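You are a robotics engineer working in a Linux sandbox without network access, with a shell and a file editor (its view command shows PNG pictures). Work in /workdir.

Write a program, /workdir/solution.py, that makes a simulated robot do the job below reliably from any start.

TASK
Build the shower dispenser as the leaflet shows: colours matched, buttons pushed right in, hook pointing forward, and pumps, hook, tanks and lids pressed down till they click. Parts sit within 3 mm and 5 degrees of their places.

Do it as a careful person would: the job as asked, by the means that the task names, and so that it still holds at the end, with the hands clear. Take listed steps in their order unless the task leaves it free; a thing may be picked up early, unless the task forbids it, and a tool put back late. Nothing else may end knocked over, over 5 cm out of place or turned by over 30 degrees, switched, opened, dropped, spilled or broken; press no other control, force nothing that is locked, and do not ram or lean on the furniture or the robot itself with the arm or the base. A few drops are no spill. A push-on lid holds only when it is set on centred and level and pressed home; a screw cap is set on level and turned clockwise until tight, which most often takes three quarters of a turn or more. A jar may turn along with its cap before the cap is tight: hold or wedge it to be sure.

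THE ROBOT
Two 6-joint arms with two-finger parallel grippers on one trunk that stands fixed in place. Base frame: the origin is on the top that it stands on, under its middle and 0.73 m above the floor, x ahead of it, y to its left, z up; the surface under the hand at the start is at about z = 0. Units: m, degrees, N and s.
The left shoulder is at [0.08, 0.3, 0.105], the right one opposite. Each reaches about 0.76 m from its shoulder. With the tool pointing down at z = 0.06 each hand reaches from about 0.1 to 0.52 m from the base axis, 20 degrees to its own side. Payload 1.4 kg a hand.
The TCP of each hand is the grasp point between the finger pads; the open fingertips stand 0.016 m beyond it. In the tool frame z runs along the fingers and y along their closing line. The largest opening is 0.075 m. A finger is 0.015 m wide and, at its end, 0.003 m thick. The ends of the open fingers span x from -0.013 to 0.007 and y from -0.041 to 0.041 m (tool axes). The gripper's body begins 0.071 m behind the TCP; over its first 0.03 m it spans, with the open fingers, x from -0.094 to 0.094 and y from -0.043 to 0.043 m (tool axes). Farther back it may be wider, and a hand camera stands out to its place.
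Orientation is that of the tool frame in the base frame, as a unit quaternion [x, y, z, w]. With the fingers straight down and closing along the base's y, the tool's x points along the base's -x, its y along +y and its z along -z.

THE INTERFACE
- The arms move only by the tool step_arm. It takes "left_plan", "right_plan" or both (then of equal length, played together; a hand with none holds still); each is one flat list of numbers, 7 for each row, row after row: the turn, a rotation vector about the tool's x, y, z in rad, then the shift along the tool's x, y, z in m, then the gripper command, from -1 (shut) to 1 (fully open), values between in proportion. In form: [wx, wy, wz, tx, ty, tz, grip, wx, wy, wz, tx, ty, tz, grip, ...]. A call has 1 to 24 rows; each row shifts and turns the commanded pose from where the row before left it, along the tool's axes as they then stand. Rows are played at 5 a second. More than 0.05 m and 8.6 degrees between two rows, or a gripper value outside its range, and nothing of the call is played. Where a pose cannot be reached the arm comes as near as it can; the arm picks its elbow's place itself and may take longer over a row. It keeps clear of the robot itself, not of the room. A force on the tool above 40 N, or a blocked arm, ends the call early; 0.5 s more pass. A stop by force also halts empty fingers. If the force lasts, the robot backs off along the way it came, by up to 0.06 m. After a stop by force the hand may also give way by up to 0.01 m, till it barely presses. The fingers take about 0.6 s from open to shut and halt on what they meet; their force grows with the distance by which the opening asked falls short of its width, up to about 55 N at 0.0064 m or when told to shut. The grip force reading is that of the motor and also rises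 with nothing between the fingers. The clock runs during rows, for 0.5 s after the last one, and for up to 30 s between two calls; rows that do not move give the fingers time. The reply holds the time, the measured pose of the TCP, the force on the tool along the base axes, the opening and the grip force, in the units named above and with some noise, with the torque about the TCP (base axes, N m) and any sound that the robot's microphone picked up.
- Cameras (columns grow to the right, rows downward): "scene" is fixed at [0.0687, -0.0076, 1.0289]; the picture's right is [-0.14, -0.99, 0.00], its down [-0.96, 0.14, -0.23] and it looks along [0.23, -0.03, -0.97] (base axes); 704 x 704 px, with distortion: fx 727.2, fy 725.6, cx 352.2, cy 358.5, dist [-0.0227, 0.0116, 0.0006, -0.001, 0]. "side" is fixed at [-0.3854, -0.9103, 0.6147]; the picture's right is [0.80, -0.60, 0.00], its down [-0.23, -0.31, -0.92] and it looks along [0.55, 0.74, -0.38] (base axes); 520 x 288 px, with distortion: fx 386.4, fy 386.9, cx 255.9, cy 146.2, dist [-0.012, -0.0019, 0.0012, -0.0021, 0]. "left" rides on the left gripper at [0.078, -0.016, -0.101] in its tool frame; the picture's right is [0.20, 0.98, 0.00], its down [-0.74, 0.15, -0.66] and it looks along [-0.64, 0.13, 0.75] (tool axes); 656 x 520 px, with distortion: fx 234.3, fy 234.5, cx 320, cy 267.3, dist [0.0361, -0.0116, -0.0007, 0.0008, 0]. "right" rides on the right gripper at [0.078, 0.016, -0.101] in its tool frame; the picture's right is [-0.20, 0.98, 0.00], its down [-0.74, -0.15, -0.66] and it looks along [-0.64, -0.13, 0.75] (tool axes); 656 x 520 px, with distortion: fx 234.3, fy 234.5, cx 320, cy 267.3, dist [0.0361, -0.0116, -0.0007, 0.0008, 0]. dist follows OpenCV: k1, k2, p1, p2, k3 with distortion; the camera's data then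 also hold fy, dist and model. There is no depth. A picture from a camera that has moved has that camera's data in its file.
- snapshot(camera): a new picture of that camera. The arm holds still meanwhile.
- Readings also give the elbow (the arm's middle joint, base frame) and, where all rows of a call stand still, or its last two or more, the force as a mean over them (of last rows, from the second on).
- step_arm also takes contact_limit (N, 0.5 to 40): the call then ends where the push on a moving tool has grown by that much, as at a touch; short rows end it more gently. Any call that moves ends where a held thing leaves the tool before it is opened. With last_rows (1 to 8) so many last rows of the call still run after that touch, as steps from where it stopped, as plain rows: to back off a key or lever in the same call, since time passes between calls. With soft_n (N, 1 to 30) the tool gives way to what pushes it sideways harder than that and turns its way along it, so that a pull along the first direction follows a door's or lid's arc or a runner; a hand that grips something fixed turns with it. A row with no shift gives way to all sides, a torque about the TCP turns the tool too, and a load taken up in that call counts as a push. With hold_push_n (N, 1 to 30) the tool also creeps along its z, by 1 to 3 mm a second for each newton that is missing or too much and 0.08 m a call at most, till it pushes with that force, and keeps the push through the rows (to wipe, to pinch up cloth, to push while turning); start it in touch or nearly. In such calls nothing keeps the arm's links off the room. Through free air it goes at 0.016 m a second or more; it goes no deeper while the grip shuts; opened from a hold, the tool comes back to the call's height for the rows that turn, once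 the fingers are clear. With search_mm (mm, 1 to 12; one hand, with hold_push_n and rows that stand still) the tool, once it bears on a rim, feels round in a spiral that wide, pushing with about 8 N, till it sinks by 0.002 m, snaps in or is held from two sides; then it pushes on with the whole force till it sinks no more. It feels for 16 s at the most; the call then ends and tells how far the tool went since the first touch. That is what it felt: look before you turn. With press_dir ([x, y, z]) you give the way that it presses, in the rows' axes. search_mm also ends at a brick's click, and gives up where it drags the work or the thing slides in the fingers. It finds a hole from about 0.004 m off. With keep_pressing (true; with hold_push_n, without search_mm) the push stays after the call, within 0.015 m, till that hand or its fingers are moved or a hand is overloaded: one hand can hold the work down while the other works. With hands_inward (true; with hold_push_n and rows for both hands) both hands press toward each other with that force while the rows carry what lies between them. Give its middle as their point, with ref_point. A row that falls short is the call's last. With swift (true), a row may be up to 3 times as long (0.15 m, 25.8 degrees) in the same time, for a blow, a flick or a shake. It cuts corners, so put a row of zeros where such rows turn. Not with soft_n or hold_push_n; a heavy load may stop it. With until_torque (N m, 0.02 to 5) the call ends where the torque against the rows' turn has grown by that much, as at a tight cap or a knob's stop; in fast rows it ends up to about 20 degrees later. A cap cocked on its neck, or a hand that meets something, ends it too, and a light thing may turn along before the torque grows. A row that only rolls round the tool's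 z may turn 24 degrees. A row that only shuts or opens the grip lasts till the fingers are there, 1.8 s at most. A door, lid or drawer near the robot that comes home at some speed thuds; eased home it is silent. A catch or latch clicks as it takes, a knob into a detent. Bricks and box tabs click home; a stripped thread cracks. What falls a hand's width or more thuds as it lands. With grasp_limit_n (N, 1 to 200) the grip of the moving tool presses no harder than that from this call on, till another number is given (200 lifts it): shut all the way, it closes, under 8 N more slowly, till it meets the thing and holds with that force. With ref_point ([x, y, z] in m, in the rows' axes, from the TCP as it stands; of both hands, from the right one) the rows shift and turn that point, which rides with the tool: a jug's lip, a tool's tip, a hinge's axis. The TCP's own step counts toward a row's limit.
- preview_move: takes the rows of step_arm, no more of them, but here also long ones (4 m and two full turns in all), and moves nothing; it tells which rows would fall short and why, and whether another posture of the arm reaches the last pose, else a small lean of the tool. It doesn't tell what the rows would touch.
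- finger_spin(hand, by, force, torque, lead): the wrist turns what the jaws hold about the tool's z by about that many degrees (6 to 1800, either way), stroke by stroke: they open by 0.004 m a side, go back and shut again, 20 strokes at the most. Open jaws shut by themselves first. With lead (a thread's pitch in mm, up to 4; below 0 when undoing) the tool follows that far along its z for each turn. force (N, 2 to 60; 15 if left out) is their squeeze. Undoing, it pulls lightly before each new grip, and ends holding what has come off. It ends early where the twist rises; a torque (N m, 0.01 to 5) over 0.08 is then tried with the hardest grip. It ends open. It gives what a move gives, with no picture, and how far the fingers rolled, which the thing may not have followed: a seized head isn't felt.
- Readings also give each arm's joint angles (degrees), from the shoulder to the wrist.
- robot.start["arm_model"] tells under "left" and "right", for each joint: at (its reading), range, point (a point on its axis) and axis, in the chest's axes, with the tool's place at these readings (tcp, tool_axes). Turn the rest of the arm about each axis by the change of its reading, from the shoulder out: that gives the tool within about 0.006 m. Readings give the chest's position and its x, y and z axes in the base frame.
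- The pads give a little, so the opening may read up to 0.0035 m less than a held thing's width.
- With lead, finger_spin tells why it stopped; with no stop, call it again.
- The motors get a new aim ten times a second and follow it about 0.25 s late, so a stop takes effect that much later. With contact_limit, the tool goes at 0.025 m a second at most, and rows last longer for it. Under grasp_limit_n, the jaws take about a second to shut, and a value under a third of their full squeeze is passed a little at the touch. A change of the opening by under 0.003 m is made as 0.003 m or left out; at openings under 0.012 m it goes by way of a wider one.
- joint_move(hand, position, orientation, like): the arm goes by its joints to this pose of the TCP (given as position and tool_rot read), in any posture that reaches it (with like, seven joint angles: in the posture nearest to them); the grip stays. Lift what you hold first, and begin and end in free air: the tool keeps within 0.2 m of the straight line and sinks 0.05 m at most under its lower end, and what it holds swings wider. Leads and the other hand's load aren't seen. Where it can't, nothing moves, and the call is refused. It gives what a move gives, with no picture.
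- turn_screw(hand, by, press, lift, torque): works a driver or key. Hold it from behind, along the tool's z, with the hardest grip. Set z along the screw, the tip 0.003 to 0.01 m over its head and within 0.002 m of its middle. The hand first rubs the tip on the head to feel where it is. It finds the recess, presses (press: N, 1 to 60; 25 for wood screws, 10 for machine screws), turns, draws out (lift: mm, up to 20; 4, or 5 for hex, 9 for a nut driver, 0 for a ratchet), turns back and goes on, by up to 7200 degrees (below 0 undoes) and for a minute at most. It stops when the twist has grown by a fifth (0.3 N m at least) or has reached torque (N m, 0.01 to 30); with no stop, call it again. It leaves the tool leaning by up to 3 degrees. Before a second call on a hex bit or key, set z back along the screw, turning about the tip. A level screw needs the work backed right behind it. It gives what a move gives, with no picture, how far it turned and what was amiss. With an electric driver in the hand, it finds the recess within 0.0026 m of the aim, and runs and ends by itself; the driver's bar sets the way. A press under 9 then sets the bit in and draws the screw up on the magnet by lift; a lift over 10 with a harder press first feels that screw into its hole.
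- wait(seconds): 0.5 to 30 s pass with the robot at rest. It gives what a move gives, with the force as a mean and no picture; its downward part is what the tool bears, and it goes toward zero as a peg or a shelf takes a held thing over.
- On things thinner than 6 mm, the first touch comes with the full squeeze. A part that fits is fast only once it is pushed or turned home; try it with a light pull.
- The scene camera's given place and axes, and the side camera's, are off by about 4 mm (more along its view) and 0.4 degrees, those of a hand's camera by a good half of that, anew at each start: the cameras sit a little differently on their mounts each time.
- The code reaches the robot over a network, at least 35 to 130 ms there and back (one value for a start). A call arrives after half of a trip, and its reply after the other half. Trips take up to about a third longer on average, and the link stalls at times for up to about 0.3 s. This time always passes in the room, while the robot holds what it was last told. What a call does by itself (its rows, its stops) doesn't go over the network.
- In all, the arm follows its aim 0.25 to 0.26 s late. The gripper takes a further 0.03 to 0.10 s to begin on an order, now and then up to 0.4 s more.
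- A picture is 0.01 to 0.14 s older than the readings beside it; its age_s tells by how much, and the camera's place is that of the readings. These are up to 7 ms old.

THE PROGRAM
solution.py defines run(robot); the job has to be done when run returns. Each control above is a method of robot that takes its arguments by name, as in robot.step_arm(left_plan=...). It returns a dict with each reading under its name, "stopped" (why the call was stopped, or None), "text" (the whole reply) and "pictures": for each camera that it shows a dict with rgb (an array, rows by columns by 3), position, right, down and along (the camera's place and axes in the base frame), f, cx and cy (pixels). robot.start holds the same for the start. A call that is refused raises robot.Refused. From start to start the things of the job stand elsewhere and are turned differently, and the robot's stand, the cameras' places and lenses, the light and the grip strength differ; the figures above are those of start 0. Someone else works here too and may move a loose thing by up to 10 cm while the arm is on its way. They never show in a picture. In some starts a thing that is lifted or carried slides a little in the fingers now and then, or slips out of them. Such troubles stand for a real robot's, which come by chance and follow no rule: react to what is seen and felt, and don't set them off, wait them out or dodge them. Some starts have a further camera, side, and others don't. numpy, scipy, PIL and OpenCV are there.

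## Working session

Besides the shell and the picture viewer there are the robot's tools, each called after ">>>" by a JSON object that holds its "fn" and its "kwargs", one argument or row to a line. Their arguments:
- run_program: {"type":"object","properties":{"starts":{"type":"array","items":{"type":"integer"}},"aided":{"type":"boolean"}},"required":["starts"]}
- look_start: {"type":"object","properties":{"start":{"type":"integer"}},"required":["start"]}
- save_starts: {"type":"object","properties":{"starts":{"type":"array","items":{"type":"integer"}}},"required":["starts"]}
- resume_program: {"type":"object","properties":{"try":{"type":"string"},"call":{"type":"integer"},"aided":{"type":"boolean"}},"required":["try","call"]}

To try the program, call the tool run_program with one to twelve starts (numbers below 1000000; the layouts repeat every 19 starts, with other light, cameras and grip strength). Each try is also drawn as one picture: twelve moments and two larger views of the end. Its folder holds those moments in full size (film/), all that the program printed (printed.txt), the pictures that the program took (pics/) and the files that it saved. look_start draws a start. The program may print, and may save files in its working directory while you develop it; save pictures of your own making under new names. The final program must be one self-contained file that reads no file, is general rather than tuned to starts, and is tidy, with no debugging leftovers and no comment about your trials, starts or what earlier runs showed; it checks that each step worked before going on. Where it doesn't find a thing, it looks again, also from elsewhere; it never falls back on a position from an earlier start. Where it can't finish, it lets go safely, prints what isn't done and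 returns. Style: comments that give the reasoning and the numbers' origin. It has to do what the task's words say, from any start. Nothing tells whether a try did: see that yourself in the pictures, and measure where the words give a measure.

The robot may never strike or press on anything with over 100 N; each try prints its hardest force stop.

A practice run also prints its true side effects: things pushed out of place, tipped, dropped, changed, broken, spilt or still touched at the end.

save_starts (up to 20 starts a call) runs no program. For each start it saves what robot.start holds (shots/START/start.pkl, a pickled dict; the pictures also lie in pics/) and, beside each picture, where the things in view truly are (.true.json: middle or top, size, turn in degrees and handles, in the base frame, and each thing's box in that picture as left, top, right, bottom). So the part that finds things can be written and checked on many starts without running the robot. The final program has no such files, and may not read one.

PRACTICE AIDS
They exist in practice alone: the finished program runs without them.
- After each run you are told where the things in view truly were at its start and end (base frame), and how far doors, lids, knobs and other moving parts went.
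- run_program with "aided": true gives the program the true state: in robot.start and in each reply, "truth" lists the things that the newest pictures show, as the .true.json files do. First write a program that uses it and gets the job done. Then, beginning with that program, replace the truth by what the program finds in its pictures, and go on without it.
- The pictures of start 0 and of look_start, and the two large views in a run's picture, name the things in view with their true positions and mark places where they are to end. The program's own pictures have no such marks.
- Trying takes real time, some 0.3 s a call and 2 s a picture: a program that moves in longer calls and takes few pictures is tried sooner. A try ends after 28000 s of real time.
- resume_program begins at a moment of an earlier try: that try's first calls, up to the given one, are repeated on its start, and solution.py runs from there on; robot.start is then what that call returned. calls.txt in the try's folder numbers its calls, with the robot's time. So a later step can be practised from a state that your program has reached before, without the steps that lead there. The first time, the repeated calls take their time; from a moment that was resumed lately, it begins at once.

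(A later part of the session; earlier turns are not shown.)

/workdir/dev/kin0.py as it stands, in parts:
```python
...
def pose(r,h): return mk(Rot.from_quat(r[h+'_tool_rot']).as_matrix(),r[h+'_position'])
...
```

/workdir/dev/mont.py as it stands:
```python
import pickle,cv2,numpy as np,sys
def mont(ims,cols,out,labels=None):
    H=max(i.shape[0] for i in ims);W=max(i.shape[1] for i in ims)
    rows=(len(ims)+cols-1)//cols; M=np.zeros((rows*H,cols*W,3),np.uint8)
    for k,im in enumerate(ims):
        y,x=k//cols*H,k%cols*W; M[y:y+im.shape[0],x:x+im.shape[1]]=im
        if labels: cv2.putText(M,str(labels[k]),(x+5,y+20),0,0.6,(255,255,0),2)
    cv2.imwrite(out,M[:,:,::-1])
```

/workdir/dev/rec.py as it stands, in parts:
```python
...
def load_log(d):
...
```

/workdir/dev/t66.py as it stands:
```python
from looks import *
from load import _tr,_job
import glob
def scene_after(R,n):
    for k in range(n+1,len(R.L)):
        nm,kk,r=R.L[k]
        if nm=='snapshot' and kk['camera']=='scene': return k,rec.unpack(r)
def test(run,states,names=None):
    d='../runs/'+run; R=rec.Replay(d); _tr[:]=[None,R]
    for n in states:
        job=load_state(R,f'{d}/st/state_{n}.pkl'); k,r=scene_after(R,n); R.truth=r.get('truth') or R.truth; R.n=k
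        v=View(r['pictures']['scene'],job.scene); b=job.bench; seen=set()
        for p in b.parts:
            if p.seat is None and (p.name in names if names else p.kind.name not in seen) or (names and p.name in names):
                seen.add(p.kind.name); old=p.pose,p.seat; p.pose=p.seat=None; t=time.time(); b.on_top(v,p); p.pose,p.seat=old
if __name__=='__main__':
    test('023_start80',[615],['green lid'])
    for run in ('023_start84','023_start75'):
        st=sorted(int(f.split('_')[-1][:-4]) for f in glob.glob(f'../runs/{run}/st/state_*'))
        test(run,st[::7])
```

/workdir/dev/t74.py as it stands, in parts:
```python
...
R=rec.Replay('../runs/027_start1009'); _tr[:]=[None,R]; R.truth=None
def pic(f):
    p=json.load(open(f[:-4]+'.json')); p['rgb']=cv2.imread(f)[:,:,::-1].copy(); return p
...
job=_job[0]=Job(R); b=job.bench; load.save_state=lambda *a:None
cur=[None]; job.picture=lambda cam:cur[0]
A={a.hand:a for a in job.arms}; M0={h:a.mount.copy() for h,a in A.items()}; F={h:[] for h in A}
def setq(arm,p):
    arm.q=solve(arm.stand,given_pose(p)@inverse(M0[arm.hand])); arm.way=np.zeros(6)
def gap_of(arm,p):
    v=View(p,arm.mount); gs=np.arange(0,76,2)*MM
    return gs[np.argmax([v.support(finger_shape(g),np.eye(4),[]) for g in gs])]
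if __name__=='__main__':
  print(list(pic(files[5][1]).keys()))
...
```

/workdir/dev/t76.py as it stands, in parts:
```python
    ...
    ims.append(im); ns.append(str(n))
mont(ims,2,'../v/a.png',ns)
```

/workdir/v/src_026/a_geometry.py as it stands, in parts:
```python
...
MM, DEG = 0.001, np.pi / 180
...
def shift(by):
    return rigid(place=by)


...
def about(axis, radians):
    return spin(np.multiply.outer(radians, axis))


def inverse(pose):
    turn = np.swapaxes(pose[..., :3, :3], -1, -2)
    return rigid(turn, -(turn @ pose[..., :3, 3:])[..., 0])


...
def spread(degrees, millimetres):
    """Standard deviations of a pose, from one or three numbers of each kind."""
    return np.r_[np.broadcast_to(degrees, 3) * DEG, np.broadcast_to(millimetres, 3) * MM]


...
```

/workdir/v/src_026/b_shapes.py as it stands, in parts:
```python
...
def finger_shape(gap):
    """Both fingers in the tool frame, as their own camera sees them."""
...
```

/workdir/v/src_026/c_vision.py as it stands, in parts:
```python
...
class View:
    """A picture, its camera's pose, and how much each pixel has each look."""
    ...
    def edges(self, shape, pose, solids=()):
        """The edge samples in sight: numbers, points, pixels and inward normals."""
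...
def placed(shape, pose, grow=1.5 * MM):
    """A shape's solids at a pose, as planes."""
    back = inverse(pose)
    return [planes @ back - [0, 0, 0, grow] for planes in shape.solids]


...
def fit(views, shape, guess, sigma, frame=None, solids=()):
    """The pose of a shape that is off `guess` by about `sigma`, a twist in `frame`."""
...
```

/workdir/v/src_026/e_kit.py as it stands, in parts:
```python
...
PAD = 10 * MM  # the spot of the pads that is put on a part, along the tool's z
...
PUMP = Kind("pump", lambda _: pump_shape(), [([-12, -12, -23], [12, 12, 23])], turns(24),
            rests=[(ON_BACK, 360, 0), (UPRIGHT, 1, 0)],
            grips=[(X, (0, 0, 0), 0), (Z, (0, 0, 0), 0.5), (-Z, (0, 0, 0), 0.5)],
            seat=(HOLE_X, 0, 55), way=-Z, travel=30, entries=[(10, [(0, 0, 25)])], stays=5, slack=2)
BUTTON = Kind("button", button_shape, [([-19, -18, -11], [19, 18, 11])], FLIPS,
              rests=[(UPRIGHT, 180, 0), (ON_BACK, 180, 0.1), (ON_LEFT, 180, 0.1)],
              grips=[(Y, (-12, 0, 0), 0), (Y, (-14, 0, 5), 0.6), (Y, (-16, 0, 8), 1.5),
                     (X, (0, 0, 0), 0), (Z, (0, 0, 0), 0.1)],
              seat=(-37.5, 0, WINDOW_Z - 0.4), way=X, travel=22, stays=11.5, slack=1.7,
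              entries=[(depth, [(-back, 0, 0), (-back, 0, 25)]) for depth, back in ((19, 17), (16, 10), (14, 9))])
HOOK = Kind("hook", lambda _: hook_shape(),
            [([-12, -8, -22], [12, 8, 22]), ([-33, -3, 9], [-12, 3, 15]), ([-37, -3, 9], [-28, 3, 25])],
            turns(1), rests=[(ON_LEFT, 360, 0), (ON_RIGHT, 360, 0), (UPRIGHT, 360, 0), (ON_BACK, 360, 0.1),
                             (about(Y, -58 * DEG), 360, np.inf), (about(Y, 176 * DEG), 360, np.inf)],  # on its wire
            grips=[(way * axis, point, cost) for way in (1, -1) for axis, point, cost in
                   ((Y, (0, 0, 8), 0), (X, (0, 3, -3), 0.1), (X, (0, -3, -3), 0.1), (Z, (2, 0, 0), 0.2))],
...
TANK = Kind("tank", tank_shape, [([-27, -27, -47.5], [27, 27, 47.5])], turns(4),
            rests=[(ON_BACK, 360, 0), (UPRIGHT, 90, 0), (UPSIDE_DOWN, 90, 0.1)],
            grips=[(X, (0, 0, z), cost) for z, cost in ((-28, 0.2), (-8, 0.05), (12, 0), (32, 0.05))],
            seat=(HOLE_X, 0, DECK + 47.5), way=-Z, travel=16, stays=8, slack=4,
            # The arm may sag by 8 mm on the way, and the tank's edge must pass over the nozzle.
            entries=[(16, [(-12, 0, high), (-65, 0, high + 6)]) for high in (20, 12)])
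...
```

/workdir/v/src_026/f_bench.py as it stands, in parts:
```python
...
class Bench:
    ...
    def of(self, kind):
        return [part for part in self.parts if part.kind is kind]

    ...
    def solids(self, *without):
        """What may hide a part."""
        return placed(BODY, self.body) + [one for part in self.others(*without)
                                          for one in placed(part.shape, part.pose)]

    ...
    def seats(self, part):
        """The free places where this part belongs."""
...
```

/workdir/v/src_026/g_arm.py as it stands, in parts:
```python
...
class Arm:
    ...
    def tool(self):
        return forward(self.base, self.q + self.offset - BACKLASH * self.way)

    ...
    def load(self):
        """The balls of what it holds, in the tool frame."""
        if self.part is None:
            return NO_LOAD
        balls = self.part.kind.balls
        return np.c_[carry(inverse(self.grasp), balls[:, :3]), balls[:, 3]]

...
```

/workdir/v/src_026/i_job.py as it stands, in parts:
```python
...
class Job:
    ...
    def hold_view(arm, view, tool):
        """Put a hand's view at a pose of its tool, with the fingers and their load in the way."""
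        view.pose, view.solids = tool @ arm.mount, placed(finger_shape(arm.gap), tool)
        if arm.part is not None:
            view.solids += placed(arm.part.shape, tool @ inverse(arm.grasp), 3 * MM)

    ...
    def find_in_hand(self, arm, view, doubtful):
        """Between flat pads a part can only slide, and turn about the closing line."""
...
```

View /workdir/v/a.png

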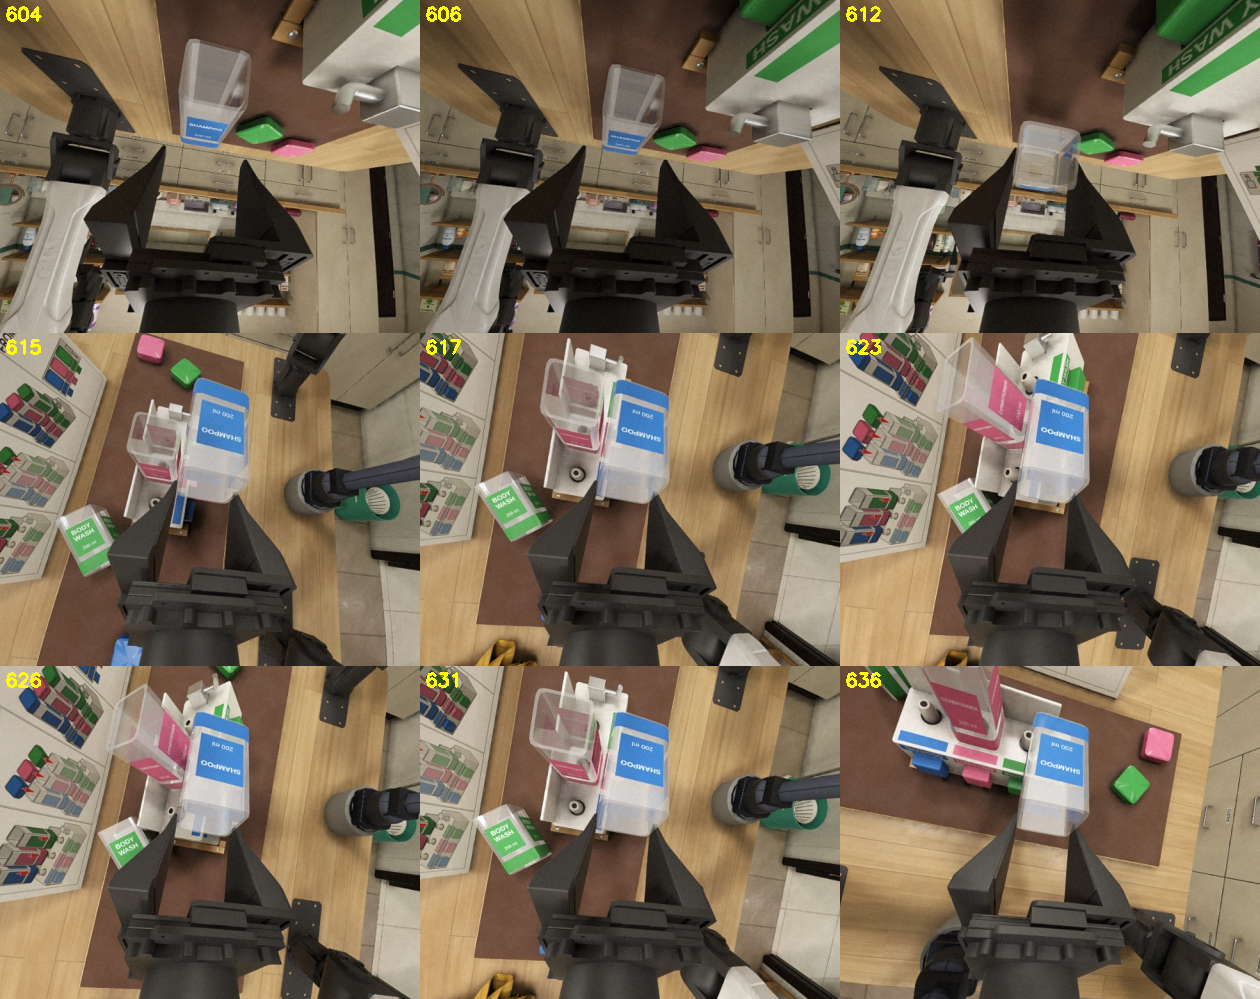

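```bash
cd /workdir; cat src/e_kit.py; cat dev/trace.py | head -120
```

```text
# --------------------------------------------------------------------------
# The kit: how each kind of part can lie, can be held, and goes in.
# --------------------------------------------------------------------------

PAD = 10 * MM  # the spot of the pads that is put on a part, along the tool's z
UPRIGHT, ON_BACK, UPSIDE_DOWN = about(Y, np.array([0, 90, 180]) * DEG)
ON_LEFT, ON_RIGHT = about(X, np.array([-90, 90]) * DEG)
FLIPS = spin(np.pi * np.array([0 * X, X, Y, Z]))  # the turns after which a box fills the same room


class Kind:
    """Lengths are given in mm, and turns in degrees.

    boxes:  corners of the boxes that the part fills, its main one first
    twins:  the turns that leave it the same
    rests:  how it can lie, each with the turn about z after which that repeats, and a cost
            for being set down so: none for the usual ways, much for those that it only falls in
    grips:  closing axis, point between the pads, and a cost for being less good
    seat:   its middle when home, in the body's frame, with y counted from its column
    way:    the direction in which it goes in
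    travel: how far it goes in
    entries: the ways to put it in, the best first: how much of its travel it goes in
            the fingers, and the points by which it comes, counted back from the mouth
    stays:  how far it must be in to stay when it is let go
    slack:  how far beside its seat the play and the chamfers still guide it in
    """

    def __init__(self, name, shape, boxes, twins, rests, grips, seat, way, travel, entries, stays, slack):
        self.name, self.shape, self.twins, self.rests = name, shape, twins, rests
        self.corners = shape(COLOURS[0]).corners
        self.boxes = [box(*corners) for corners in boxes]
        self.half, self.way = self.boxes[0][1], way
        self.seat, self.travel = np.multiply(seat, MM), travel * MM
        self.stays, self.slack = stays * MM, slack * MM
        self.entries = [(depth * MM, np.multiply(lead, MM)) for depth, lead in entries]
        self.nose = way * (abs(way) @ self.half)  # the middle of the end that goes in first
        self.balls = np.vstack([self.fill(*one) for one in self.boxes])
        holds, known = [], np.zeros((0, 4, 4))
        for axis, point, cost in grips:
            facing = rigid(np.array([np.cross(axis, np.roll(axis, 1)), axis, np.roll(axis, 1)]).T)
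            width = 2 * self.half @ abs(axis)
            for angle in np.arange(0, 360, 10) * DEG:
                grasp = shift(np.multiply(point, MM)) @ facing @ about(Y, angle) @ shift(-PAD * Z)
                gaps = box_gaps(carry(grasp, hand_points(width + 2 * MM)), HAND_BALLS[:, 3], self.boxes)
                if gaps.min() > 0.5 * MM and (abs(known - grasp).max((1, 2)) > 1e-4).all():
                    holds.append((grasp, width, cost))
                    known = np.vstack([known, twins @ grasp])
        self.grasps, self.widths, self.costs = (np.array(column) for column in zip(*holds))

    @staticmethod
    def fill(pose, half):
        """Balls that fill a box."""
        count = np.ceil(half / (14 * MM))
        middles = np.array(list(itertools.product(*((2 * np.arange(n) + 1) / n - 1 for n in count))))
        return np.c_[carry(pose, middles * half), np.full(len(middles), 0.85 * length(half / count))]

    def nearest_rest(self, pose):
        """The part's own axis that would point up if it settled from a pose, and that rest's cost."""
        ups = np.array([rest[2, :3] @ twin[:3, :3].T for rest, *_ in self.rests for twin in self.twins])
        best = (ups @ pose[2, :3]).argmax()
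        return ups[best], self.rests[best // len(self.twins)][2]

    def lying(self, rest, period, step):
        """It rests this way at the origin, turned in steps."""
        return shift(-carry(rest, self.corners)[:, 2].min() * Z) @ about(Z, np.arange(0, period, step) * DEG) @ rest


def turns(count):
    return about(Z, np.arange(count) * 2 * np.pi / count)


PUMP = Kind("pump", lambda _: pump_shape(), [([-12, -12, -23], [12, 12, 23])], turns(24),
            rests=[(ON_BACK, 360, 0), (UPRIGHT, 1, 0)],
            grips=[(X, (0, 0, 0), 0), (Z, (0, 0, 0), 0.5), (-Z, (0, 0, 0), 0.5)],
            seat=(HOLE_X, 0, 55), way=-Z, travel=30, entries=[(10, [(0, 0, 25)])], stays=5, slack=2)
BUTTON = Kind("button", button_shape, [([-19, -18, -11], [19, 18, 11])], FLIPS,
              rests=[(UPRIGHT, 180, 0), (ON_BACK, 180, 0.1), (ON_LEFT, 180, 0.1)],
              grips=[(Y, (-12, 0, 0), 0), (Y, (-14, 0, 5), 0.6), (Y, (-16, 0, 8), 1.5),
                     (X, (0, 0, 0), 0), (Z, (0, 0, 0), 0.1)],
              seat=(-37.5, 0, WINDOW_Z - 0.4), way=X, travel=22, stays=11.5, slack=1.7,
              entries=[(depth, [(-back, 0, 0), (-back, 0, 25)]) for depth, back in ((19, 17), (16, 10), (14, 9))])
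HOOK = Kind("hook", lambda _: hook_shape(),
            [([-12, -8, -22], [12, 8, 22]), ([-33, -3, 9], [-12, 3, 15]), ([-37, -3, 9], [-28, 3, 25])],
            turns(1), rests=[(ON_LEFT, 360, 0), (ON_RIGHT, 360, 0), (UPRIGHT, 360, 0), (ON_BACK, 360, 0.1),
                             (about(Y, -58 * DEG), 360, np.inf), (about(Y, 176 * DEG), 360, np.inf)],  # on its wire
            grips=[(way * axis, point, cost) for way in (1, -1) for axis, point, cost in
                   ((Y, (0, 0, 8), 0), (X, (0, 3, -3), 0.1), (X, (0, -3, -3), 0.1), (Z, (2, 0, 0), 0.2))],
            seat=(SLOT[0], SLOT[1], 60), way=-Z, travel=24, entries=[(8, [(0, 0, 25)])], stays=4, slack=1.5)
TANK = Kind("tank", tank_shape, [([-27, -27, -47.5], [27, 27, 47.5])], turns(4),
            rests=[(ON_BACK, 360, 0), (UPRIGHT, 90, 0), (UPSIDE_DOWN, 90, 0.1)],
            grips=[(X, (0, 0, z), cost) for z, cost in ((-28, 0.2), (-8, 0.05), (12, 0), (32, 0.05))],
            seat=(HOLE_X, 0, DECK + 47.5), way=-Z, travel=16, stays=8, slack=4,
            # The arm may sag by 8 mm on the way, and the tank's edge must pass over the nozzle.
            entries=[(16, [(-12, 0, high), (-65, 0, high + 6)]) for high in (20, 12)])
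LID = Kind("lid", lid_shape, [([-27, -27, -9], [27, 27, 9])], turns(4),
           rests=[(UPRIGHT, 90, 0), (UPSIDE_DOWN, 90, np.inf), (ON_BACK, 360, 6)],
           grips=[(X, (0, 0, 6), 0), (X, (0, 0, 0), 1.5)],
           seat=(HOLE_X, 0, DECK + 98), way=-Z, travel=6, entries=[(4, [(0, 0, 22)])], stays=2, slack=2.3)
STEPS = (PUMP, BUTTON, HOOK, TANK, LID)  # the leaflet's order; its step 1 stands in the jig


class Part:
    def __init__(self, kind, colour=None):
        self.kind, self.colour, self.shape = kind, colour, kind.shape(colour)
        self.name = f"{colour} {kind.name}" if colour else kind.name
        self.pose = None     # None while it is held or not found
        self.seat = None     # the seat that it has been put into
        self.home = self.held = self.handled = self.jolted = False
        self.bias = 0        # how much better a button must look turned by 90 degrees to be believed so
        self.attempts = self.presses = 0
        self.felt = 0        # how proud of its seat it felt at the last push

    def askew(self):
        """By how much it is turned in its seat. Only a tank can be, as it sits on a round nozzle."""
        return untwist(inverse(self.seat) @ self.pose)[2] * (self.kind is TANK)

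    def arrive(self):
        self.home, self.pose = True, self.seat @ about(Z, self.askew())

    def boxes(self):
        return [(self.pose @ pose, half) for pose, half in self.kind.boxes]

    def corners(self):
        return carry(self.pose, self.shape.corners)
import os,pickle,time,traceback,functools
from rec import Rec
np.set_printoptions(suppress=True,linewidth=200,precision=2)
def sixs(v): return '['+' '.join('%5.2f'%a for a in np.r_[v[:3]/DEG,v[3:]/MM])+']'
_tr=[None,None]
def T(*a):
    r=_tr[1]; line=('%4d %6.1f '%(r.n,r.time) if r is not None else '')+' '.join(str(x) for x in a)
    if _tr[0] is None: print(line)
    else: _tr[0].write(line+'\n'); _tr[0].flush()
def wrap(cls,name,before=None,after=None):
    f=getattr(cls,name)
    @functools.wraps(f)
    def g(*a,**k):
        c=before(*a,**k) if before else None; t=time.process_time()
        r=f(*a,**k)
        if after: after(r,c,time.process_time()-t,*a,**k)
        return r
    setattr(cls,name,g)
_loc=[]
wrap(Bench,'locate',after=lambda r,c,t,*a:_loc.append(r))
wrap(Job,'register',before=lambda s,arm,v:(_loc.clear(),arm.tool())[1],after=lambda r,c,t,s,arm,v:T('  reg',arm.hand,r,'%.2f/%d x%d'%(_loc[-1].score,_loc[-1].count,len(_loc)),sixs(untwist(inverse(c)@arm.tool())),'%.1fs'%t))
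def true_of(p,P):
    """the true entry nearest to pose P, with its centre in the program's frame"""
    R=_tr[1]
    if R is None or not R.truth: return None
    nm={'pump':'pump unit','hook':'flannel hook'}.get(p.kind.name)
    c=[t for t in R.truth if t['name']==nm or (p.colour and t['name'].startswith(p.colour) and t['name'].endswith(p.kind.name))]
    B=[t for t in R.start['truth'] if t['name']=='dispenser body'][0]['centre']
    ctr=carry(inverse(_job[0].bench.body)@P,np.array([[-0.0125,0,0.0015]])*(p.kind is HOOK))[0]
    c=[(np.array(t['centre'])-[B[0],B[1],0],t) for t in c]
    if not c: return None
    x,t=min(c,key=lambda a:length(a[0]-ctr))
    return 'true %s tilt %s yaw %s, est-true %s'%(np.round(x/MM),t['tilt'],t['yaw'],np.round((ctr-x)/MM,1))
_job=[None]
def rel(P): return sixs(untwist(inverse(_job[0].bench.body)@P))
def pstr(P): P=inverse(_job[0].bench.body)@P; return '%s up%s'%(np.round(P[:3,3]/MM),np.round(P[2,:3],2))
wrap(Job,'find_in_hand',before=lambda s,arm,v,f:arm.grasp,after=lambda r,c,t,s,arm,v,f:T('  hand %.2f/%d'%(s.debug.score,s.debug.count),sixs(untwist(shift(-PAD*Z)@inverse(arm.grasp)@c@shift(PAD*Z))),'gap %.1f'%(arm.gap/MM)))
wrap(Job,'look',after=lambda r,c,t,s,arm,*a,**k:arm.part is not None and T('   ',true_of(arm.part,arm.tool()@inverse(arm.grasp))))
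wrap(Arm,'settle',before=lambda s,*a:_tr[1].n,after=lambda r,c,t,s,g,b,ax,p,w:T('  settle x%d'%(_tr[1].n-c),'%.1f'%(s.aside(g,ax,p)/MM),sixs(untwist(inverse(g)@s.tool()))))
wrap(Arm,'nose_in',after=lambda r,c,t,s,g,*a:T('  glide',(s.tool()[:3,3]-g[:3,3])/MM,'F',s.force))
wrap(Arm,'set_fingers',after=lambda r,c,t,s,g,**k:T('  fingers %.1f -> %.1f'%(g/MM,s.gap/MM),_tr[1].last[s.hand+'_grip_force']))
wrap(Plan,'pick',after=lambda r,c,t,s,*a,**k:T(' pick',s.part.name,pstr(s.part.pose),'cost %.1f'%r[0],r[1].hand,'lean %.0f'%(np.arccos(np.clip(-r[2][2,2],-1,1))/DEG),'w%.0f'%(s.kind.widths[r[3]]/MM),'%.1fs'%t,true_of(s.part,s.part.pose)))
wrap(Plan,'place',after=lambda r,c,t,s,arm:T(' place','SEAT%.0f'%(r.depth/MM) if r.seat is not None else 'stage',pstr(r.pose),'lean %.0f'%(np.arccos(np.clip(-(r.pose@arm.grasp)[2,2],-1,1))/DEG)))
wrap(Bench,'review',after=lambda r,c,t,s,v,close:T('  review',close,'lost',[p.name for p in r],'missing',[p.name for p in s.parts if p.pose is None and not p.held],'%.1fs'%t))
def odd(r):
    return ' | '.join(l for l in r['text'].split('\n') if not l.startswith(('time','left_','right_','chest','left joints','right joints','truth','stops so far','head pan')))
wrap(Arm,'take',after=lambda r,c,t,s,rep:odd(rep) and _tr[1] is not None and T('  TEXT',odd(rep)[:400]))
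def save_state(job,arm=None):
    R=job.robot; parts=job.bench.parts
    os.makedirs('st',exist_ok=True); st=dict(arm=None if arm is None else job.arms.index(arm),scene=job.scene,rng=job.rng,bench={k:v for k,v in vars(job.bench).items() if k not in('parts','debug')},
        parts=[{k:v for k,v in vars(p).items() if k not in('kind','shape','debug')} for p in parts],
        arms=[{k:(parts.index(v) if k=='part' and v is not None else v) for k,v in vars(a).items() if k!='robot'} for a in job.arms],start=R.start.get('truth'))
    pickle.dump(st,open('st/%s_%d.pkl'%('state' if arm is None else 'look',R.n),'wb'))
def load_state(R,path):
    st=pickle.load(open(path,'rb')); job=Job.__new__(Job); job.robot=R; job.bench=Bench(); job.scene=st['scene']; job.rng=st['rng']; job.searches=job.setbacks=0
    vars(job.bench).update(st['bench'])
    for p,d in zip(job.bench.parts,st['parts']): vars(p).update(d)
    job.arms=[]
    for d in st['arms']:
        a=Arm.__new__(Arm); a.pops=a.unseen=a.landings=0; vars(a).update(d); a.robot=R
        if a.part is not None: a.part=job.bench.parts[a.part]
        job.arms.append(a)
    for a,o in zip(job.arms,job.arms[::-1]): a.neighbour=o.outline(o.parked)
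    R.start=dict(R.start,truth=st['start']); _job[0]=job; job.looker=None if st.get('arm') is None else job.arms[st['arm']]
    return job
wrap(Job,'look',before=lambda s,arm,*a,**k:save_state(s,arm))
wrap(Arm,'bear',after=lambda r,c,t,s,g,w,p,F:T('  bear %.0f'%length(F),(carry(s.tool(),p[None])-carry(g,p[None]))[0]/MM,'F',s.force,'lag %.1f'%(abs(s.aim-s.q).max()/DEG)))
wrap(Job,'measure',after=lambda r,c,t,s,p,v:T('  measure %.1f %.2f/%d'%(r/MM,s.debug.score,s.debug.count),sixs(untwist(inverse(p.seat)@p.pose)),true_of(p,p.pose)))
wrap(Job,'sink',before=lambda s,arm,st,*a:T(' gate',sixs(untwist(inverse(shift(st.out*(st.depth+3*MM))@a[0]@inverse(arm.grasp))@arm.tool()@inverse(arm.grasp)))),after=lambda r,c,t,s,arm,st,*a:T(' sink',r,((arm.tool()@inverse(arm.grasp))[:3,3]-st.pose[:3,3])/MM))
wrap(Job,'best_push',after=lambda r,c,t,s,p:T(' push',p.name,r.arm.hand,'cost %.1f lean %.0f'%(r.cost,between(r.tool[:3,2],-Z)/DEG),'%.1fs'%t))
wrap(Job,'look_at',before=lambda s,spot,*a:T(' look_at',np.round(carry(inverse(s.bench.body),spot[None])[0]/MM)))
wrap(Job,'pursue',before=lambda s,plan,cost:cost+plan.part.attempts>7 and T(' unblock',plan.part.name,'%.1f'%cost))
wrap(Job,'shove',before=lambda s,p,arm,poses,by:T('SHOVE',p.name,pstr(p.pose),arm.hand,by/MM))
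wrap(Bench,'on_top',after=lambda r,c,t,s,v,p:T(' on_top',p.name,p.pose is not None,s.debug and ('%.2f/%d %s'%(s.debug.score,s.debug.count,pstr(s.debug.pose)),true_of(p,s.debug.pose))))
wrap(Part,'arrive',after=lambda r,c,t,s:T('HOME',s.name,true_of(s,s.pose)))
wrap(Job,'report',before=lambda s,tr:T('TROUBLE',tr,'' if isinstance(tr,Trouble) else traceback.format_exc()))
wrap(Job,'advance',before=lambda s,w:(save_state(s),T('ADVANCE',[p.name for p in w])))
```

```bash
cd /workdir/dev; ls /tmp/s*.pkl; cat > t77.py <<'E'
from t74 import *
from load import _tr,_job
from mont import mont
st,b.body,b.leaflet=pickle.load(open('/tmp/s604.pkl','rb'))
for h,a in A.items(): a.errors,a.doubt,a.mount,a.seen_at=st[h]
for k,c in [(PUMP,None),(BUTTON,None),(HOOK,None),(TANK,'pink')]:
    for part in b.of(k):
        if c in(None,part.colour): part.seat=part.pose=b.seats(part)[0]; part.home=True
FD=dict(files); arm=A['left']; tank=b.of(TANK)[0]
def view(n,gap=None):
    p=cur[0]=pic(FD[n]); R.n=n; setq(arm,p); arm.gap=gap or gap_of(arm,p); v=View(p,arm.mount); job.hold_view(arm,v,arm.tool()); return v,p
def G(deg,x,z): # tank pose in tool frame: pad on (x,z) of the tank; turned about closing line
    return shift(PAD*Z)@about(Y,deg*DEG)@shift(-np.array([x,0,z])*MM)
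def desc(P):
    L=inverse(P)@shift(PAD*Z); return 'pad at',np.round(L[:3,3]/MM,1),'angle %.0f'%(np.arctan2(P[0,2],P[2,2])/DEG)
if __name__=='__main__':
  ims=[];res={}
  for n in (612,615,617,623,631,636):
    v,p=view(n,52*MM); tool=arm.tool(); v.solids=placed(finger_shape(arm.gap),tool); v.blind=np.maximum(v.blind,0.6); pads=tool@shift(PAD*Z)
    fs=[]
    for deg in range(0,360,12):
        for x,z in [(x,z) for x in(-18,0,18) for z in(12,28,44)]:
            fs.append(fit([v],tank.shape,tool@G(deg,x,z),spread([0.6,4,0.6],[5,0.4,5]),pads,b.solids()))
    fs.sort(key=lambda f:-f.merit)
    fs=sorted([fit([v],tank.shape,f.pose,spread([0.6,3,0.6],[2.5,0.4,2.5]),pads,b.solids()) for f in fs[:6]],key=lambda f:-f.merit)
    for f in fs[:3]: print(n,'%.2f/%d'%(f.score,f.count),*desc(inverse(tool)@f.pose),'world up',np.round(f.pose[2,:3],2),'tool z',np.round(tool[:3,2],2))
    res[n]=inverse(tool)@fs[0].pose
    im=cv2.resize(p['rgb'][50:330,220:440],None,fx=1.9,fy=1.9)
    for px in v.edges(tank.shape,fs[0].pose)[2]: cv2.circle(im,tuple(int(a) for a in (px-[220,50]+0.5)*1.9),1,(255,255,0),-1)
    ims.append(im)
  mont(ims,3,'../v/a.png',[str(n) for n in res]); pickle.dump(res,open('/tmp/res77.pkl','wb'))
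E
time python3 t77.py
```

```text
/tmp/s604.pkl
/tmp/s688.pkl
/tmp/s743.pkl
/tmp/s855.pkl
612 0.81/52 pad at [ 2.1 -0.2 32. ] angle 127 world up [ 1.   -0.   -0.04] tool z [ 0.01 -0.64 -0.77]
612 0.81/52 pad at [ 2.2 -0.2 32.1] angle 127 world up [ 1.   -0.   -0.04] tool z [ 0.01 -0.64 -0.77]
612 0.81/52 pad at [ 2.1 -0.2 32.1] angle 127 world up [ 1.   -0.   -0.04] tool z [ 0.01 -0.64 -0.77]
615 0.73/135 pad at [11.8 -0.2 47.7] angle -152 world up [-0.98 -0.07  0.17] tool z [ 0.01 -0.79 -0.61]
615 0.73/134 pad at [11.9 -0.1 47.6] angle -152 world up [-0.98 -0.07  0.17] tool z [ 0.01 -0.79 -0.61]
615 0.73/135 pad at [11.8 -0.2 47.7] angle -152 world up [-0.98 -0.07  0.17] tool z [ 0.01 -0.79 -0.61]
617 0.75/134 pad at [11.6 -0.2 47.8] angle -152 world up [-0.92 -0.03  0.4 ] tool z [-0.01 -0.63 -0.78]
617 0.75/134 pad at [11.7 -0.2 47.8] angle -152 world up [-0.92 -0.03  0.4 ] tool z [-0.01 -0.63 -0.78]
617 0.75/134 pad at [11.6 -0.2 47.8] angle -152 world up [-0.92 -0.03  0.4 ] tool z [-0.01 -0.63 -0.78]
623 0.73/106 pad at [11.6 -0.2 47.9] angle -152 world up [-0.92 -0.04  0.39] tool z [ 0.01 -0.63 -0.77]
623 0.73/106 pad at [11.6 -0.2 47.9] angle -152 world up [-0.92 -0.04  0.39] tool z [ 0.01 -0.63 -0.77]
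623 0.73/106 pad at [11.5 -0.3 48. ] angle -152 world up [-0.92 -0.04  0.39] tool z [ 0.01 -0.63 -0.77]
631 0.72/135 pad at [11.9  0.  47.7] angle -152 world up [-0.92 -0.01  0.39] tool z [-0.01 -0.63 -0.77]
631 0.72/135 pad at [11.9  0.  47.7] angle -152 world up [-0.92 -0.01  0.39] tool z [-0.01 -0.63 -0.77]
631 0.72/135 pad at [11.9 -0.  47.7] angle -152 world up [-0.92 -0.01  0.39] tool z [-0.01 -0.63 -0.77]
636 0.79/135 pad at [11.8 -0.1 47.8] angle -153 world up [-0.94 -0.03  0.35] tool z [ 0.67  0.01 -0.74]
636 0.79/135 pad at [11.8 -0.1 47.8] angle -153 world up [-0.94 -0.03  0.35] tool z [ 0.67  0.01 -0.74]
636 0.79/135 pad at [11.8 -0.  47.8] angle -153 world up [-0.94 -0.03  0.35] tool z [ 0.67  0.01 -0.74]
real	1m10.026s
user	1m9.976s
sys	0m0.173s
```

View /workdir/v/a.png

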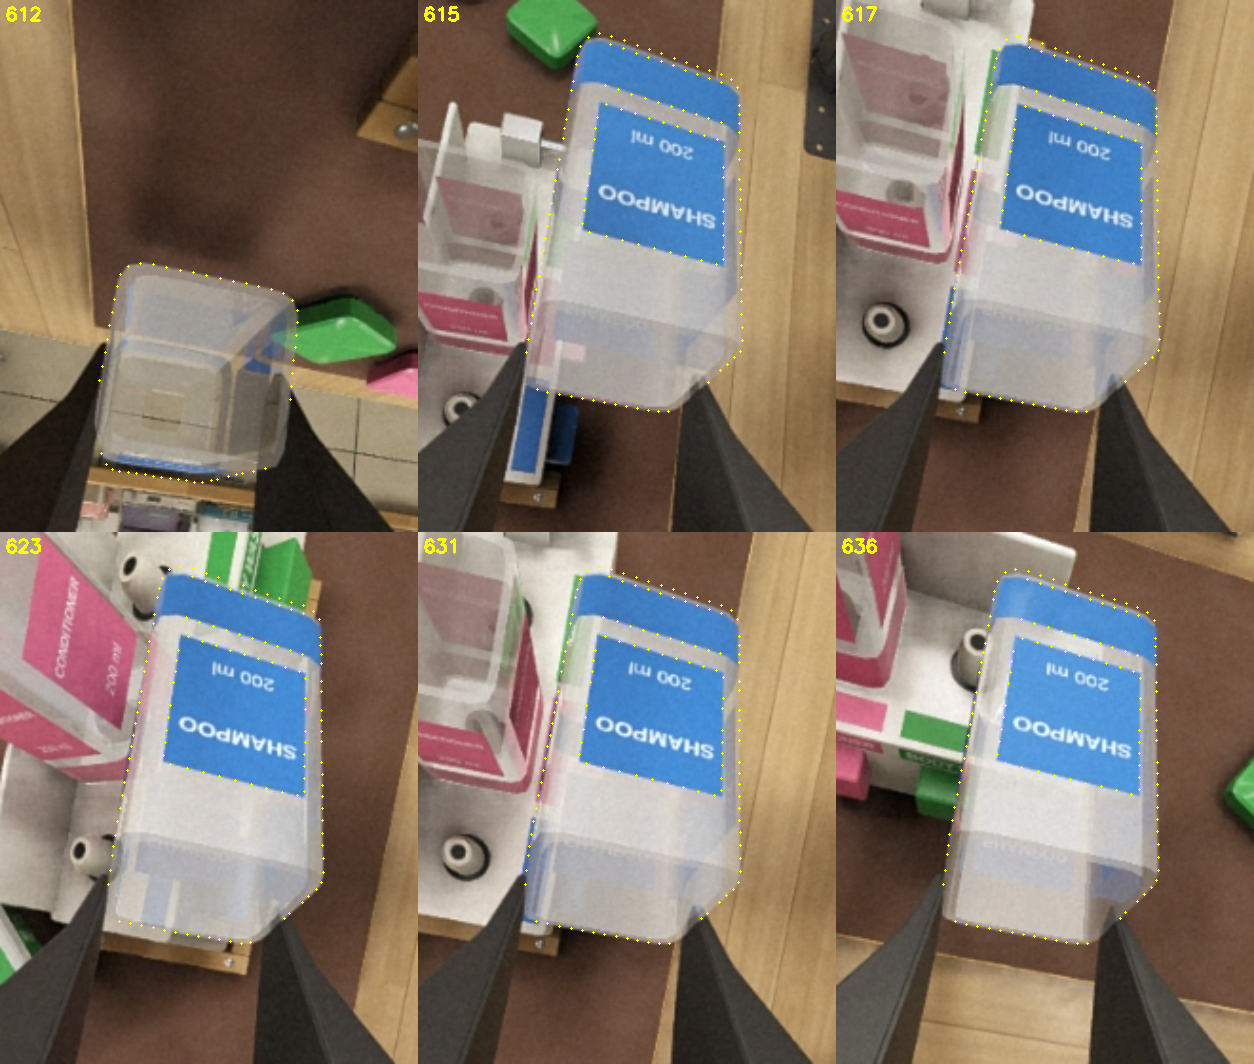

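```bash
cd /workdir/dev; cat > t78.py <<'E'
from t77 import *
from load import _tr,_job
res=pickle.load(open('/tmp/res77.pkl','rb'))
for seed in range(2):
  job.rng=np.random.default_rng(seed)
  arm.part=tank; tank.held=True; arm.grasp=inverse(res[612]); arm.unseen=0; arm.width=54*MM
  for n in (612,615,617,623,626,631,636):
    v,p=view(n,52*MM); t=time.time(); job.find_in_hand(arm,v,False); print('   ->',*desc(inverse(arm.grasp)),'unseen',arm.unseen,'%.1fs'%(time.time()-t))
E
python3 t78.py; cat hands.py slides.py looks.py; ls -la hands_*.pkl
```

```text
 612    0.0   hand 0.80/53 [-0.07  0.03  0.00  0.00 -0.00 -0.04] gap 52.0
   -> pad at [ 2.1 -0.2 32. ] angle 127 unseen 0 0.3s
 615    0.0   hand 0.55/60 [ 0.34 13.55  0.55 19.54  0.51  6.46] gap 52.0
   -> pad at [21.3 -0.4 24.7] angle 141 unseen 0 7.0s
 617    0.0   hand 0.48/62 [-0.18 -0.08  0.18 -0.03 -0.01  0.12] gap 52.0
   -> pad at [21.4 -0.4 24.8] angle 141 unseen 0 0.8s
 623    0.0   hand 0.51/60 [-0.10 -5.23  0.61 -0.37  0.33  2.13] gap 52.0
   -> pad at [22.6 -0.7 26.6] angle 136 unseen 0 0.7s
 626    0.0   hand 0.52/58 [ 0.45 -1.00  0.34 -7.03  0.36 -16.30] gap 52.0
   -> pad at [ 6.1 -1.3 20.1] angle 135 unseen 0 7.1s
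 631    0.0   hand 0.35/59 [ 0.00  0.00  0.00 -0.00 -0.00 -0.00] gap 52.0
   -> pad at [ 6.1 -1.3 20.1] angle 135 unseen 1 7.3s
 636    0.0   hand 0.38/59 [-0.11  0.34 -0.40  0.26 -0.42  0.38] gap 52.0
   -> pad at [ 6.5 -0.9 20.2] angle 135 unseen 0 0.8s
 612    0.0   hand 0.80/53 [-0.07  0.03  0.00  0.00 -0.00 -0.04] gap 52.0
   -> pad at [ 2.1 -0.2 32. ] angle 127 unseen 0 0.4s
 615    0.0   hand 0.54/60 [ 0.44 13.50  0.52 19.22  0.40  6.97] gap 52.0
   -> pad at [21.4 -0.3 25.3] angle 141 unseen 0 7.1s
 617    0.0   hand 0.47/62 [-0.10 -0.07  0.17 -0.06 -0.12  0.05] gap 52.0
   -> pad at [21.4 -0.2 25.4] angle 141 unseen 0 0.8s
 623    0.0   hand 0.50/60 [-0.15 -5.22  0.87  0.10  0.42  1.66] gap 52.0
   -> pad at [22.6 -0.6 26.5] angle 136 unseen 0 0.8s
 626    0.0   hand 0.52/58 [ 0.51 -0.79  0.11 -7.02  0.33 -16.58] gap 52.0
   -> pad at [ 5.9 -1.1 19.7] angle 135 unseen 0 6.6s
 631    0.0   hand 0.34/59 [ 0.00  0.00  0.00  0.00 -0.00 -0.00] gap 52.0
   -> pad at [ 5.9 -1.1 19.7] angle 135 unseen 1 7.0s
 636    0.0   hand 0.43/52 [ 0.00 -0.19 -0.27  0.34 -0.24 -0.17] gap 52.0
   -> pad at [ 6.  -0.9 19.4] angle 135 unseen 0 0.8s
"""hands.py KIND [step] : in-hand tracking, as it was and after a made-up slide"""
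from load import *
from multiprocessing import Pool
KINDS={k.name:k for k in STEPS}
class A(Arm):
    def __init__(s): pass
    def tool(s): return s.t
def setup(e,kind):
    job=Job.__new__(Job); job.bench=b=Bench(); b.body=e['body']; job.rng=np.random.default_rng(1); free=list(b.parts)
    def get(k,c):
        p=[p for p in free if p.kind.name==k and p.colour==c][0]; free.remove(p); return p
    for k,c,P in e['others']: get(k,c).pose=P
    a=A(); a.t=e['tool']; a.mount=e['mount']; a.gap=e['gap']; a.grasp=e['grasp']; a.part=get(kind,e['colour']); a.unseen=0
    v=View(dict(e['pic'],rgb=cv2.imdecode(e['pic']['rgb'],1)),a.t@a.mount); return job,a,v
def err(e,a):
    P=a.t@inverse(a.grasp); x=carry(P,np.array([[-0.0125,0,0.0015]])*(a.part.kind is HOOK))[0]
    return length(x-e['true'][0])/MM, abs(np.arccos(P[2,2])/DEG-e['true'][1])*(a.part.kind is not BUTTON)
def one(x):
    kind,e,seed=x; job,a,v=setup(e,kind); rng=np.random.default_rng(seed); t=time.process_time()
    job.find_in_hand(a,v,False); g=a.grasp; r0=(*err(e,a),job.debug.score,job.debug.count)
    down=inverse(a.t)[:3,:3]@-Z; s=np.r_[0,rng.uniform(-12,12)*DEG,0,(unit(down*[1,0,1]+0.4*rng.normal(size=3)*[1,0,1]))*rng.uniform(3,9)*MM]
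    if os.environ.get('BIG'): s[1]*=2.5; s[3:]=unit(s[3:])*rng.uniform(0.5,1.2)*a.part.kind.half.min()
    a.grasp=g@shift(PAD*Z)@twist(s)@shift(-PAD*Z); job.find_in_hand(a,v,False)
    P,Q=inverse(g),inverse(a.grasp); n=a.part.kind.nose[None]
    return e['id'],r0,(length(carry(P,n)-carry(Q,n))[0]/MM,apart(P,Q)[1]/DEG,job.debug.score),time.process_time()-t
if __name__=='__main__':
    cv2.setNumThreads(1); kind=sys.argv[1]; E=pickle.load(open(f'hands_{kind}.pkl','rb'))[::int(sys.argv[2]) if len(sys.argv)>2 else 1]
    with Pool(2) as P: res=P.map(one,[(kind,e,i) for i,e in enumerate(E)])
    a=np.array([r[1] for r in res]); b=np.array([r[2] for r in res]); pc=lambda x,q:np.round(np.percentile(x,q),2)
    print(kind,len(res),'err',pc(a[:,0],[50,90]),'tilt',pc(a[:,1],[50,90]),'score',pc(a[:,2],[2,10,50]),'count',pc(a[:,3],[10,50]),'cpu %.1f'%np.mean([r[3] for r in res]))
    print(' off:',' '.join('%s(%.0f,%.0f,%.2f)'%(r[0][1:],*r[1][:3]) for r in res if r[1][0]>4.5 or r[1][1]>6)[:520])
    ok=(b[:,0]<2)&(b[:,1]<4); print(' slides found %.2f; scores of the missed'%ok.mean(),pc(b[~ok,2],[10,50,90]) if (~ok).any() else '')
    pickle.dump(res,open('/tmp/res_hands.pkl','wb'))
import glob,re,sys,numpy as np
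for f in sorted(sum([glob.glob(a+'/trace.txt') for a in sys.argv[1:]],[])):
    part=None;first=False;out=[];h=None;prev=None;ctx=''
    for l in open(f):
        m=re.search(r' pick (\w+ \w+|hook|pump) ',l)
        if m: part=m.group(1).split()[-1]; first=True; prev=None
        if ' bear ' in l or ' gate ' in l: ctx='c'
        m=re.search(r'^ *(\d+) .* hand ([\d.]+)/(\d+) \[(.*)\]',l)
        if m: h=(m.group(1),np.array(m.group(4).split(),float)); continue
        m=re.search(r'est-true \[(.*)\]',l)
        if m and h:
            e=np.array(m.group(1).split(),float)
            if not first and (abs(h[1][1])>3 or np.linalg.norm(h[1][3:])>2.5 or np.linalg.norm(e-prev)>3.3): out.append('%s %s%s(%.0f° %.0f,%.0f e%.0f)'%(h[0],part,ctx,h[1][1],h[1][3],h[1][5],np.linalg.norm(e)))
            first=False;h=None;prev=e;ctx=''
    if out: print(f.split('/')[2][4:],' '.join(out)[:330])
"""python3 looks.py RUN n1 n2 ... : redo these looks with the present code (n = number of the snapshot call)"""
from load import *
import rec,load
exec(open('trace.py').read(),vars(load)); from load import *; from load import _tr,_job
def redo(d,n,L=None):
    R=rec.Replay(d) if L is None else L; R.n=n-1; _tr[:]=[None,R]
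    job=load_state(R,f'{d}/st/look_{n-1}.pkl'); load.save_state=lambda *a:None
    return job,job.looker,job.look(job.looker)
def show(job,arm,v,s=1.5,crop=None):
    b=job.bench; items=[(BODY,b.body)]+[(p.shape,p.pose) for p in b.others()]
    im=overlay(v,items,s,gamma=0.7); so=v.solids; v.solids=placed(finger_shape(arm.gap),arm.tool(),-0.5*MM)
    for sh,P,col in ([(arm.part.shape,arm.tool()@inverse(arm.grasp),(0,255,255))] if arm.part else [])+[(finger_shape(arm.gap),arm.tool(),(0,255,0))]:
        for u in v.edges(sh,P)[2]: cv2.circle(im,tuple(np.round(((u+.5)*s-.5)*16).astype(int)),14,col,-1,cv2.LINE_AA,4)
    v.solids=so
    if crop:
        c=v.project(carry(arm.tool(),np.array([[0,0,0.01]])))[0]*s; x,y=np.clip(c-crop/2,0,np.array(im.shape[1::-1])-crop).astype(int); im=im[y:y+crop,x:x+crop]
    return im
if __name__=='__main__':
    d=sys.argv[1]; R=rec.Replay(d); ims=[]; ns=[int(a) for a in sys.argv[2:] if a.isdigit()]; zoom='z' in sys.argv
    for n in ns: ims.append(show(*redo(d,n,R),*((2.5,600) if zoom else (1.4,None))))
    mont(ims,3 if zoom else 2,'../v/a.png',ns)
-rw-r--r-- 1 agent agent  7392970 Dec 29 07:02 hands_button.pkl
-rw-r--r-- 1 agent agent 29105381 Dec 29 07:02 hands_hook.pkl
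-rw-r--r-- 1 agent agent  5592777 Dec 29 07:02 hands_lid.pkl
-rw-r--r-- 1 agent agent  9556981 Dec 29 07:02 hands_pump.pkl
-rw-r--r-- 1 agent agent 10298457 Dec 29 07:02 hands_tank.pkl
```

```bash
cd /workdir/dev; cat rec.py | head -60; ls ../runs | sed 's/_start.*//' | uniq -c | tr '\n' ' '; ls ../runs/027_start1009; df -h /workdir | tail -1
```

```text
"""dev wrapper: records every call, and can replay them."""
import pickle,cv2,numpy as np,os,time
def pack(r):
    r=dict(r)
    if 'pictures' in r: r['pictures']={c:dict(p,rgb=cv2.imencode('.png',p['rgb'],[cv2.IMWRITE_PNG_COMPRESSION,1])[1]) for c,p in r['pictures'].items()}
    return r
def unpack(r):
    r=dict(r)
    if 'pictures' in r: r['pictures']={c:dict(p,rgb=cv2.imdecode(p['rgb'],1)) for c,p in r['pictures'].items()}
    return r
class Rec:
    def __init__(s,robot,n0=0):
        s.robot=robot; s.start=robot.start; s.Refused=robot.Refused; s.f=open('log.pkl','wb'); s.n=n0; s.last=robot.start; s.truth=robot.start.get('truth'); s.time=0; s.k_=0
        s.put(('start',{'n0':n0},pack(robot.start)))
    def put(s,x):
        if s.f.tell()>25e6: s.k=getattr(s,'k_',0)+1; s.k_=s.k; s.f.close(); s.f=open('log%d.pkl'%s.k,'wb')
        pickle.dump(x,s.f); s.f.flush()
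    def __getattr__(s,name):
        if name.startswith('__'): raise AttributeError(name)
        def call(**k):
            r=getattr(s.robot,name)(**k); s.n+=1; s.put((name,k,pack(r)))
            if 'left_position' in r: s.last=r; s.time=r['time']
            if r.get('truth'): s.truth=r['truth']
            return r
        return call
def load_log(d):
    L=[]
    for k in range(99):
        p=os.path.join(d,'log%s.pkl'%(k or ''))
        if not os.path.exists(p): break
        f=open(p,'rb')
        while True:
            try: L.append(pickle.load(f))
            except Exception: break
    return L
class End(BaseException): pass
class Replay:
    class Refused(Exception): pass
    def __init__(s,d,n=0,stop=None):
        s.L=load_log(d); s.start=unpack(s.L[0][2]); s.n0=s.L[0][1].get('n0',0); s.n=s.n0; s.stop=stop or len(s.L)-1+s.n0; s.last=s.start; s.truth=s.start.get('truth'); s.time=0
    def __getattr__(s,name):
        if name.startswith('__'): raise AttributeError(name)
        def call(**k):
            if s.n>=s.stop: raise End('end')
            s.n+=1; nm,kk,r=s.L[s.n-s.n0]
            if nm!=name or set(k)!=set(kk): raise End(f'call {s.n} differs: {nm} {list(kk)} vs {name} {list(k)}')
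            if 'left_position' in r: s.last=r; s.time=r['time']
            if r.get('truth'): s.truth=r['truth']
            return unpack(r)
        return call
      1 002       1 003       1 004       3 005       3 006       2 007       1 008       1 009       1 010       1 011       2 012       1 013       3 014      12 015       4 016       4 017       4 018       4 019       4 020       6 021      12 022      12 023      12 024      12 025      12 026      12 027 calls.txt
film
film.png
log.pkl
log1.pkl
log2.pkl
log3.pkl
pics
printed.txt
solution.py
st
trace.txt
/dev/vda        252G   16G   67G  19% /
```

```bash
cd /workdir/dev; cat > t79.py <<'E'
import rec,glob,numpy as np,sys
for d in sorted(sum([glob.glob('../runs/%s_*'%a) for a in sys.argv[1:]],[])):
    L=rec.load_log(d); B=[]
    for n,(nm,k,r) in enumerate(L):
        for t in r.get('truth') or []:
            if t['name']=='dispenser body' and nm in('snapshot','start'): B.append((n,k.get('camera','')[:1],t['tilt'],*t['centre']))
    if not B: continue
    c0=np.array(B[0][3:]); off=[(n,c,t,np.round((np.array(x)-c0)*1000).astype(int).tolist()) for n,c,t,*x in B if t>=2 or np.abs(np.array(x)-c0).max()>0.0025]
    if off: print(d[8:],len(B),len(off),off[:3],off[-1])
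E
time python3 t79.py 015 016 017 018 019 020 021 022 023 024 025 027
```

```text
016_start19 35 17 [(97, 'r', 2, [-1, 0, 4]), (103, 'r', 2, [-1, 0, 4]), (109, 'r', 2, [-1, 0, 4])] (181, 'r', 0, [84, -1, 0])
016_start35 24 9 [(70, 'l', 6, [-3, -1, 4]), (78, 'r', 6, [-3, -1, 4]), (84, 'r', 6, [-3, -1, 4])] (126, 'r', 6, [-3, -1, 4])
022_start75 246 167 [(393, 'r', 3, [-3, 0, 8]), (395, 'r', 1, [-6, 1, 8]), (397, 'r', 0, [-7, 1, 8])] (1264, 'l', 2, [0, 8, 4])
023_start75 122 1 [(329, 'l', 3, [2, 0, 2])] (329, 'l', 3, [2, 0, 2])
real	0m11.881s
user	0m5.853s
sys	0m2.867s
```

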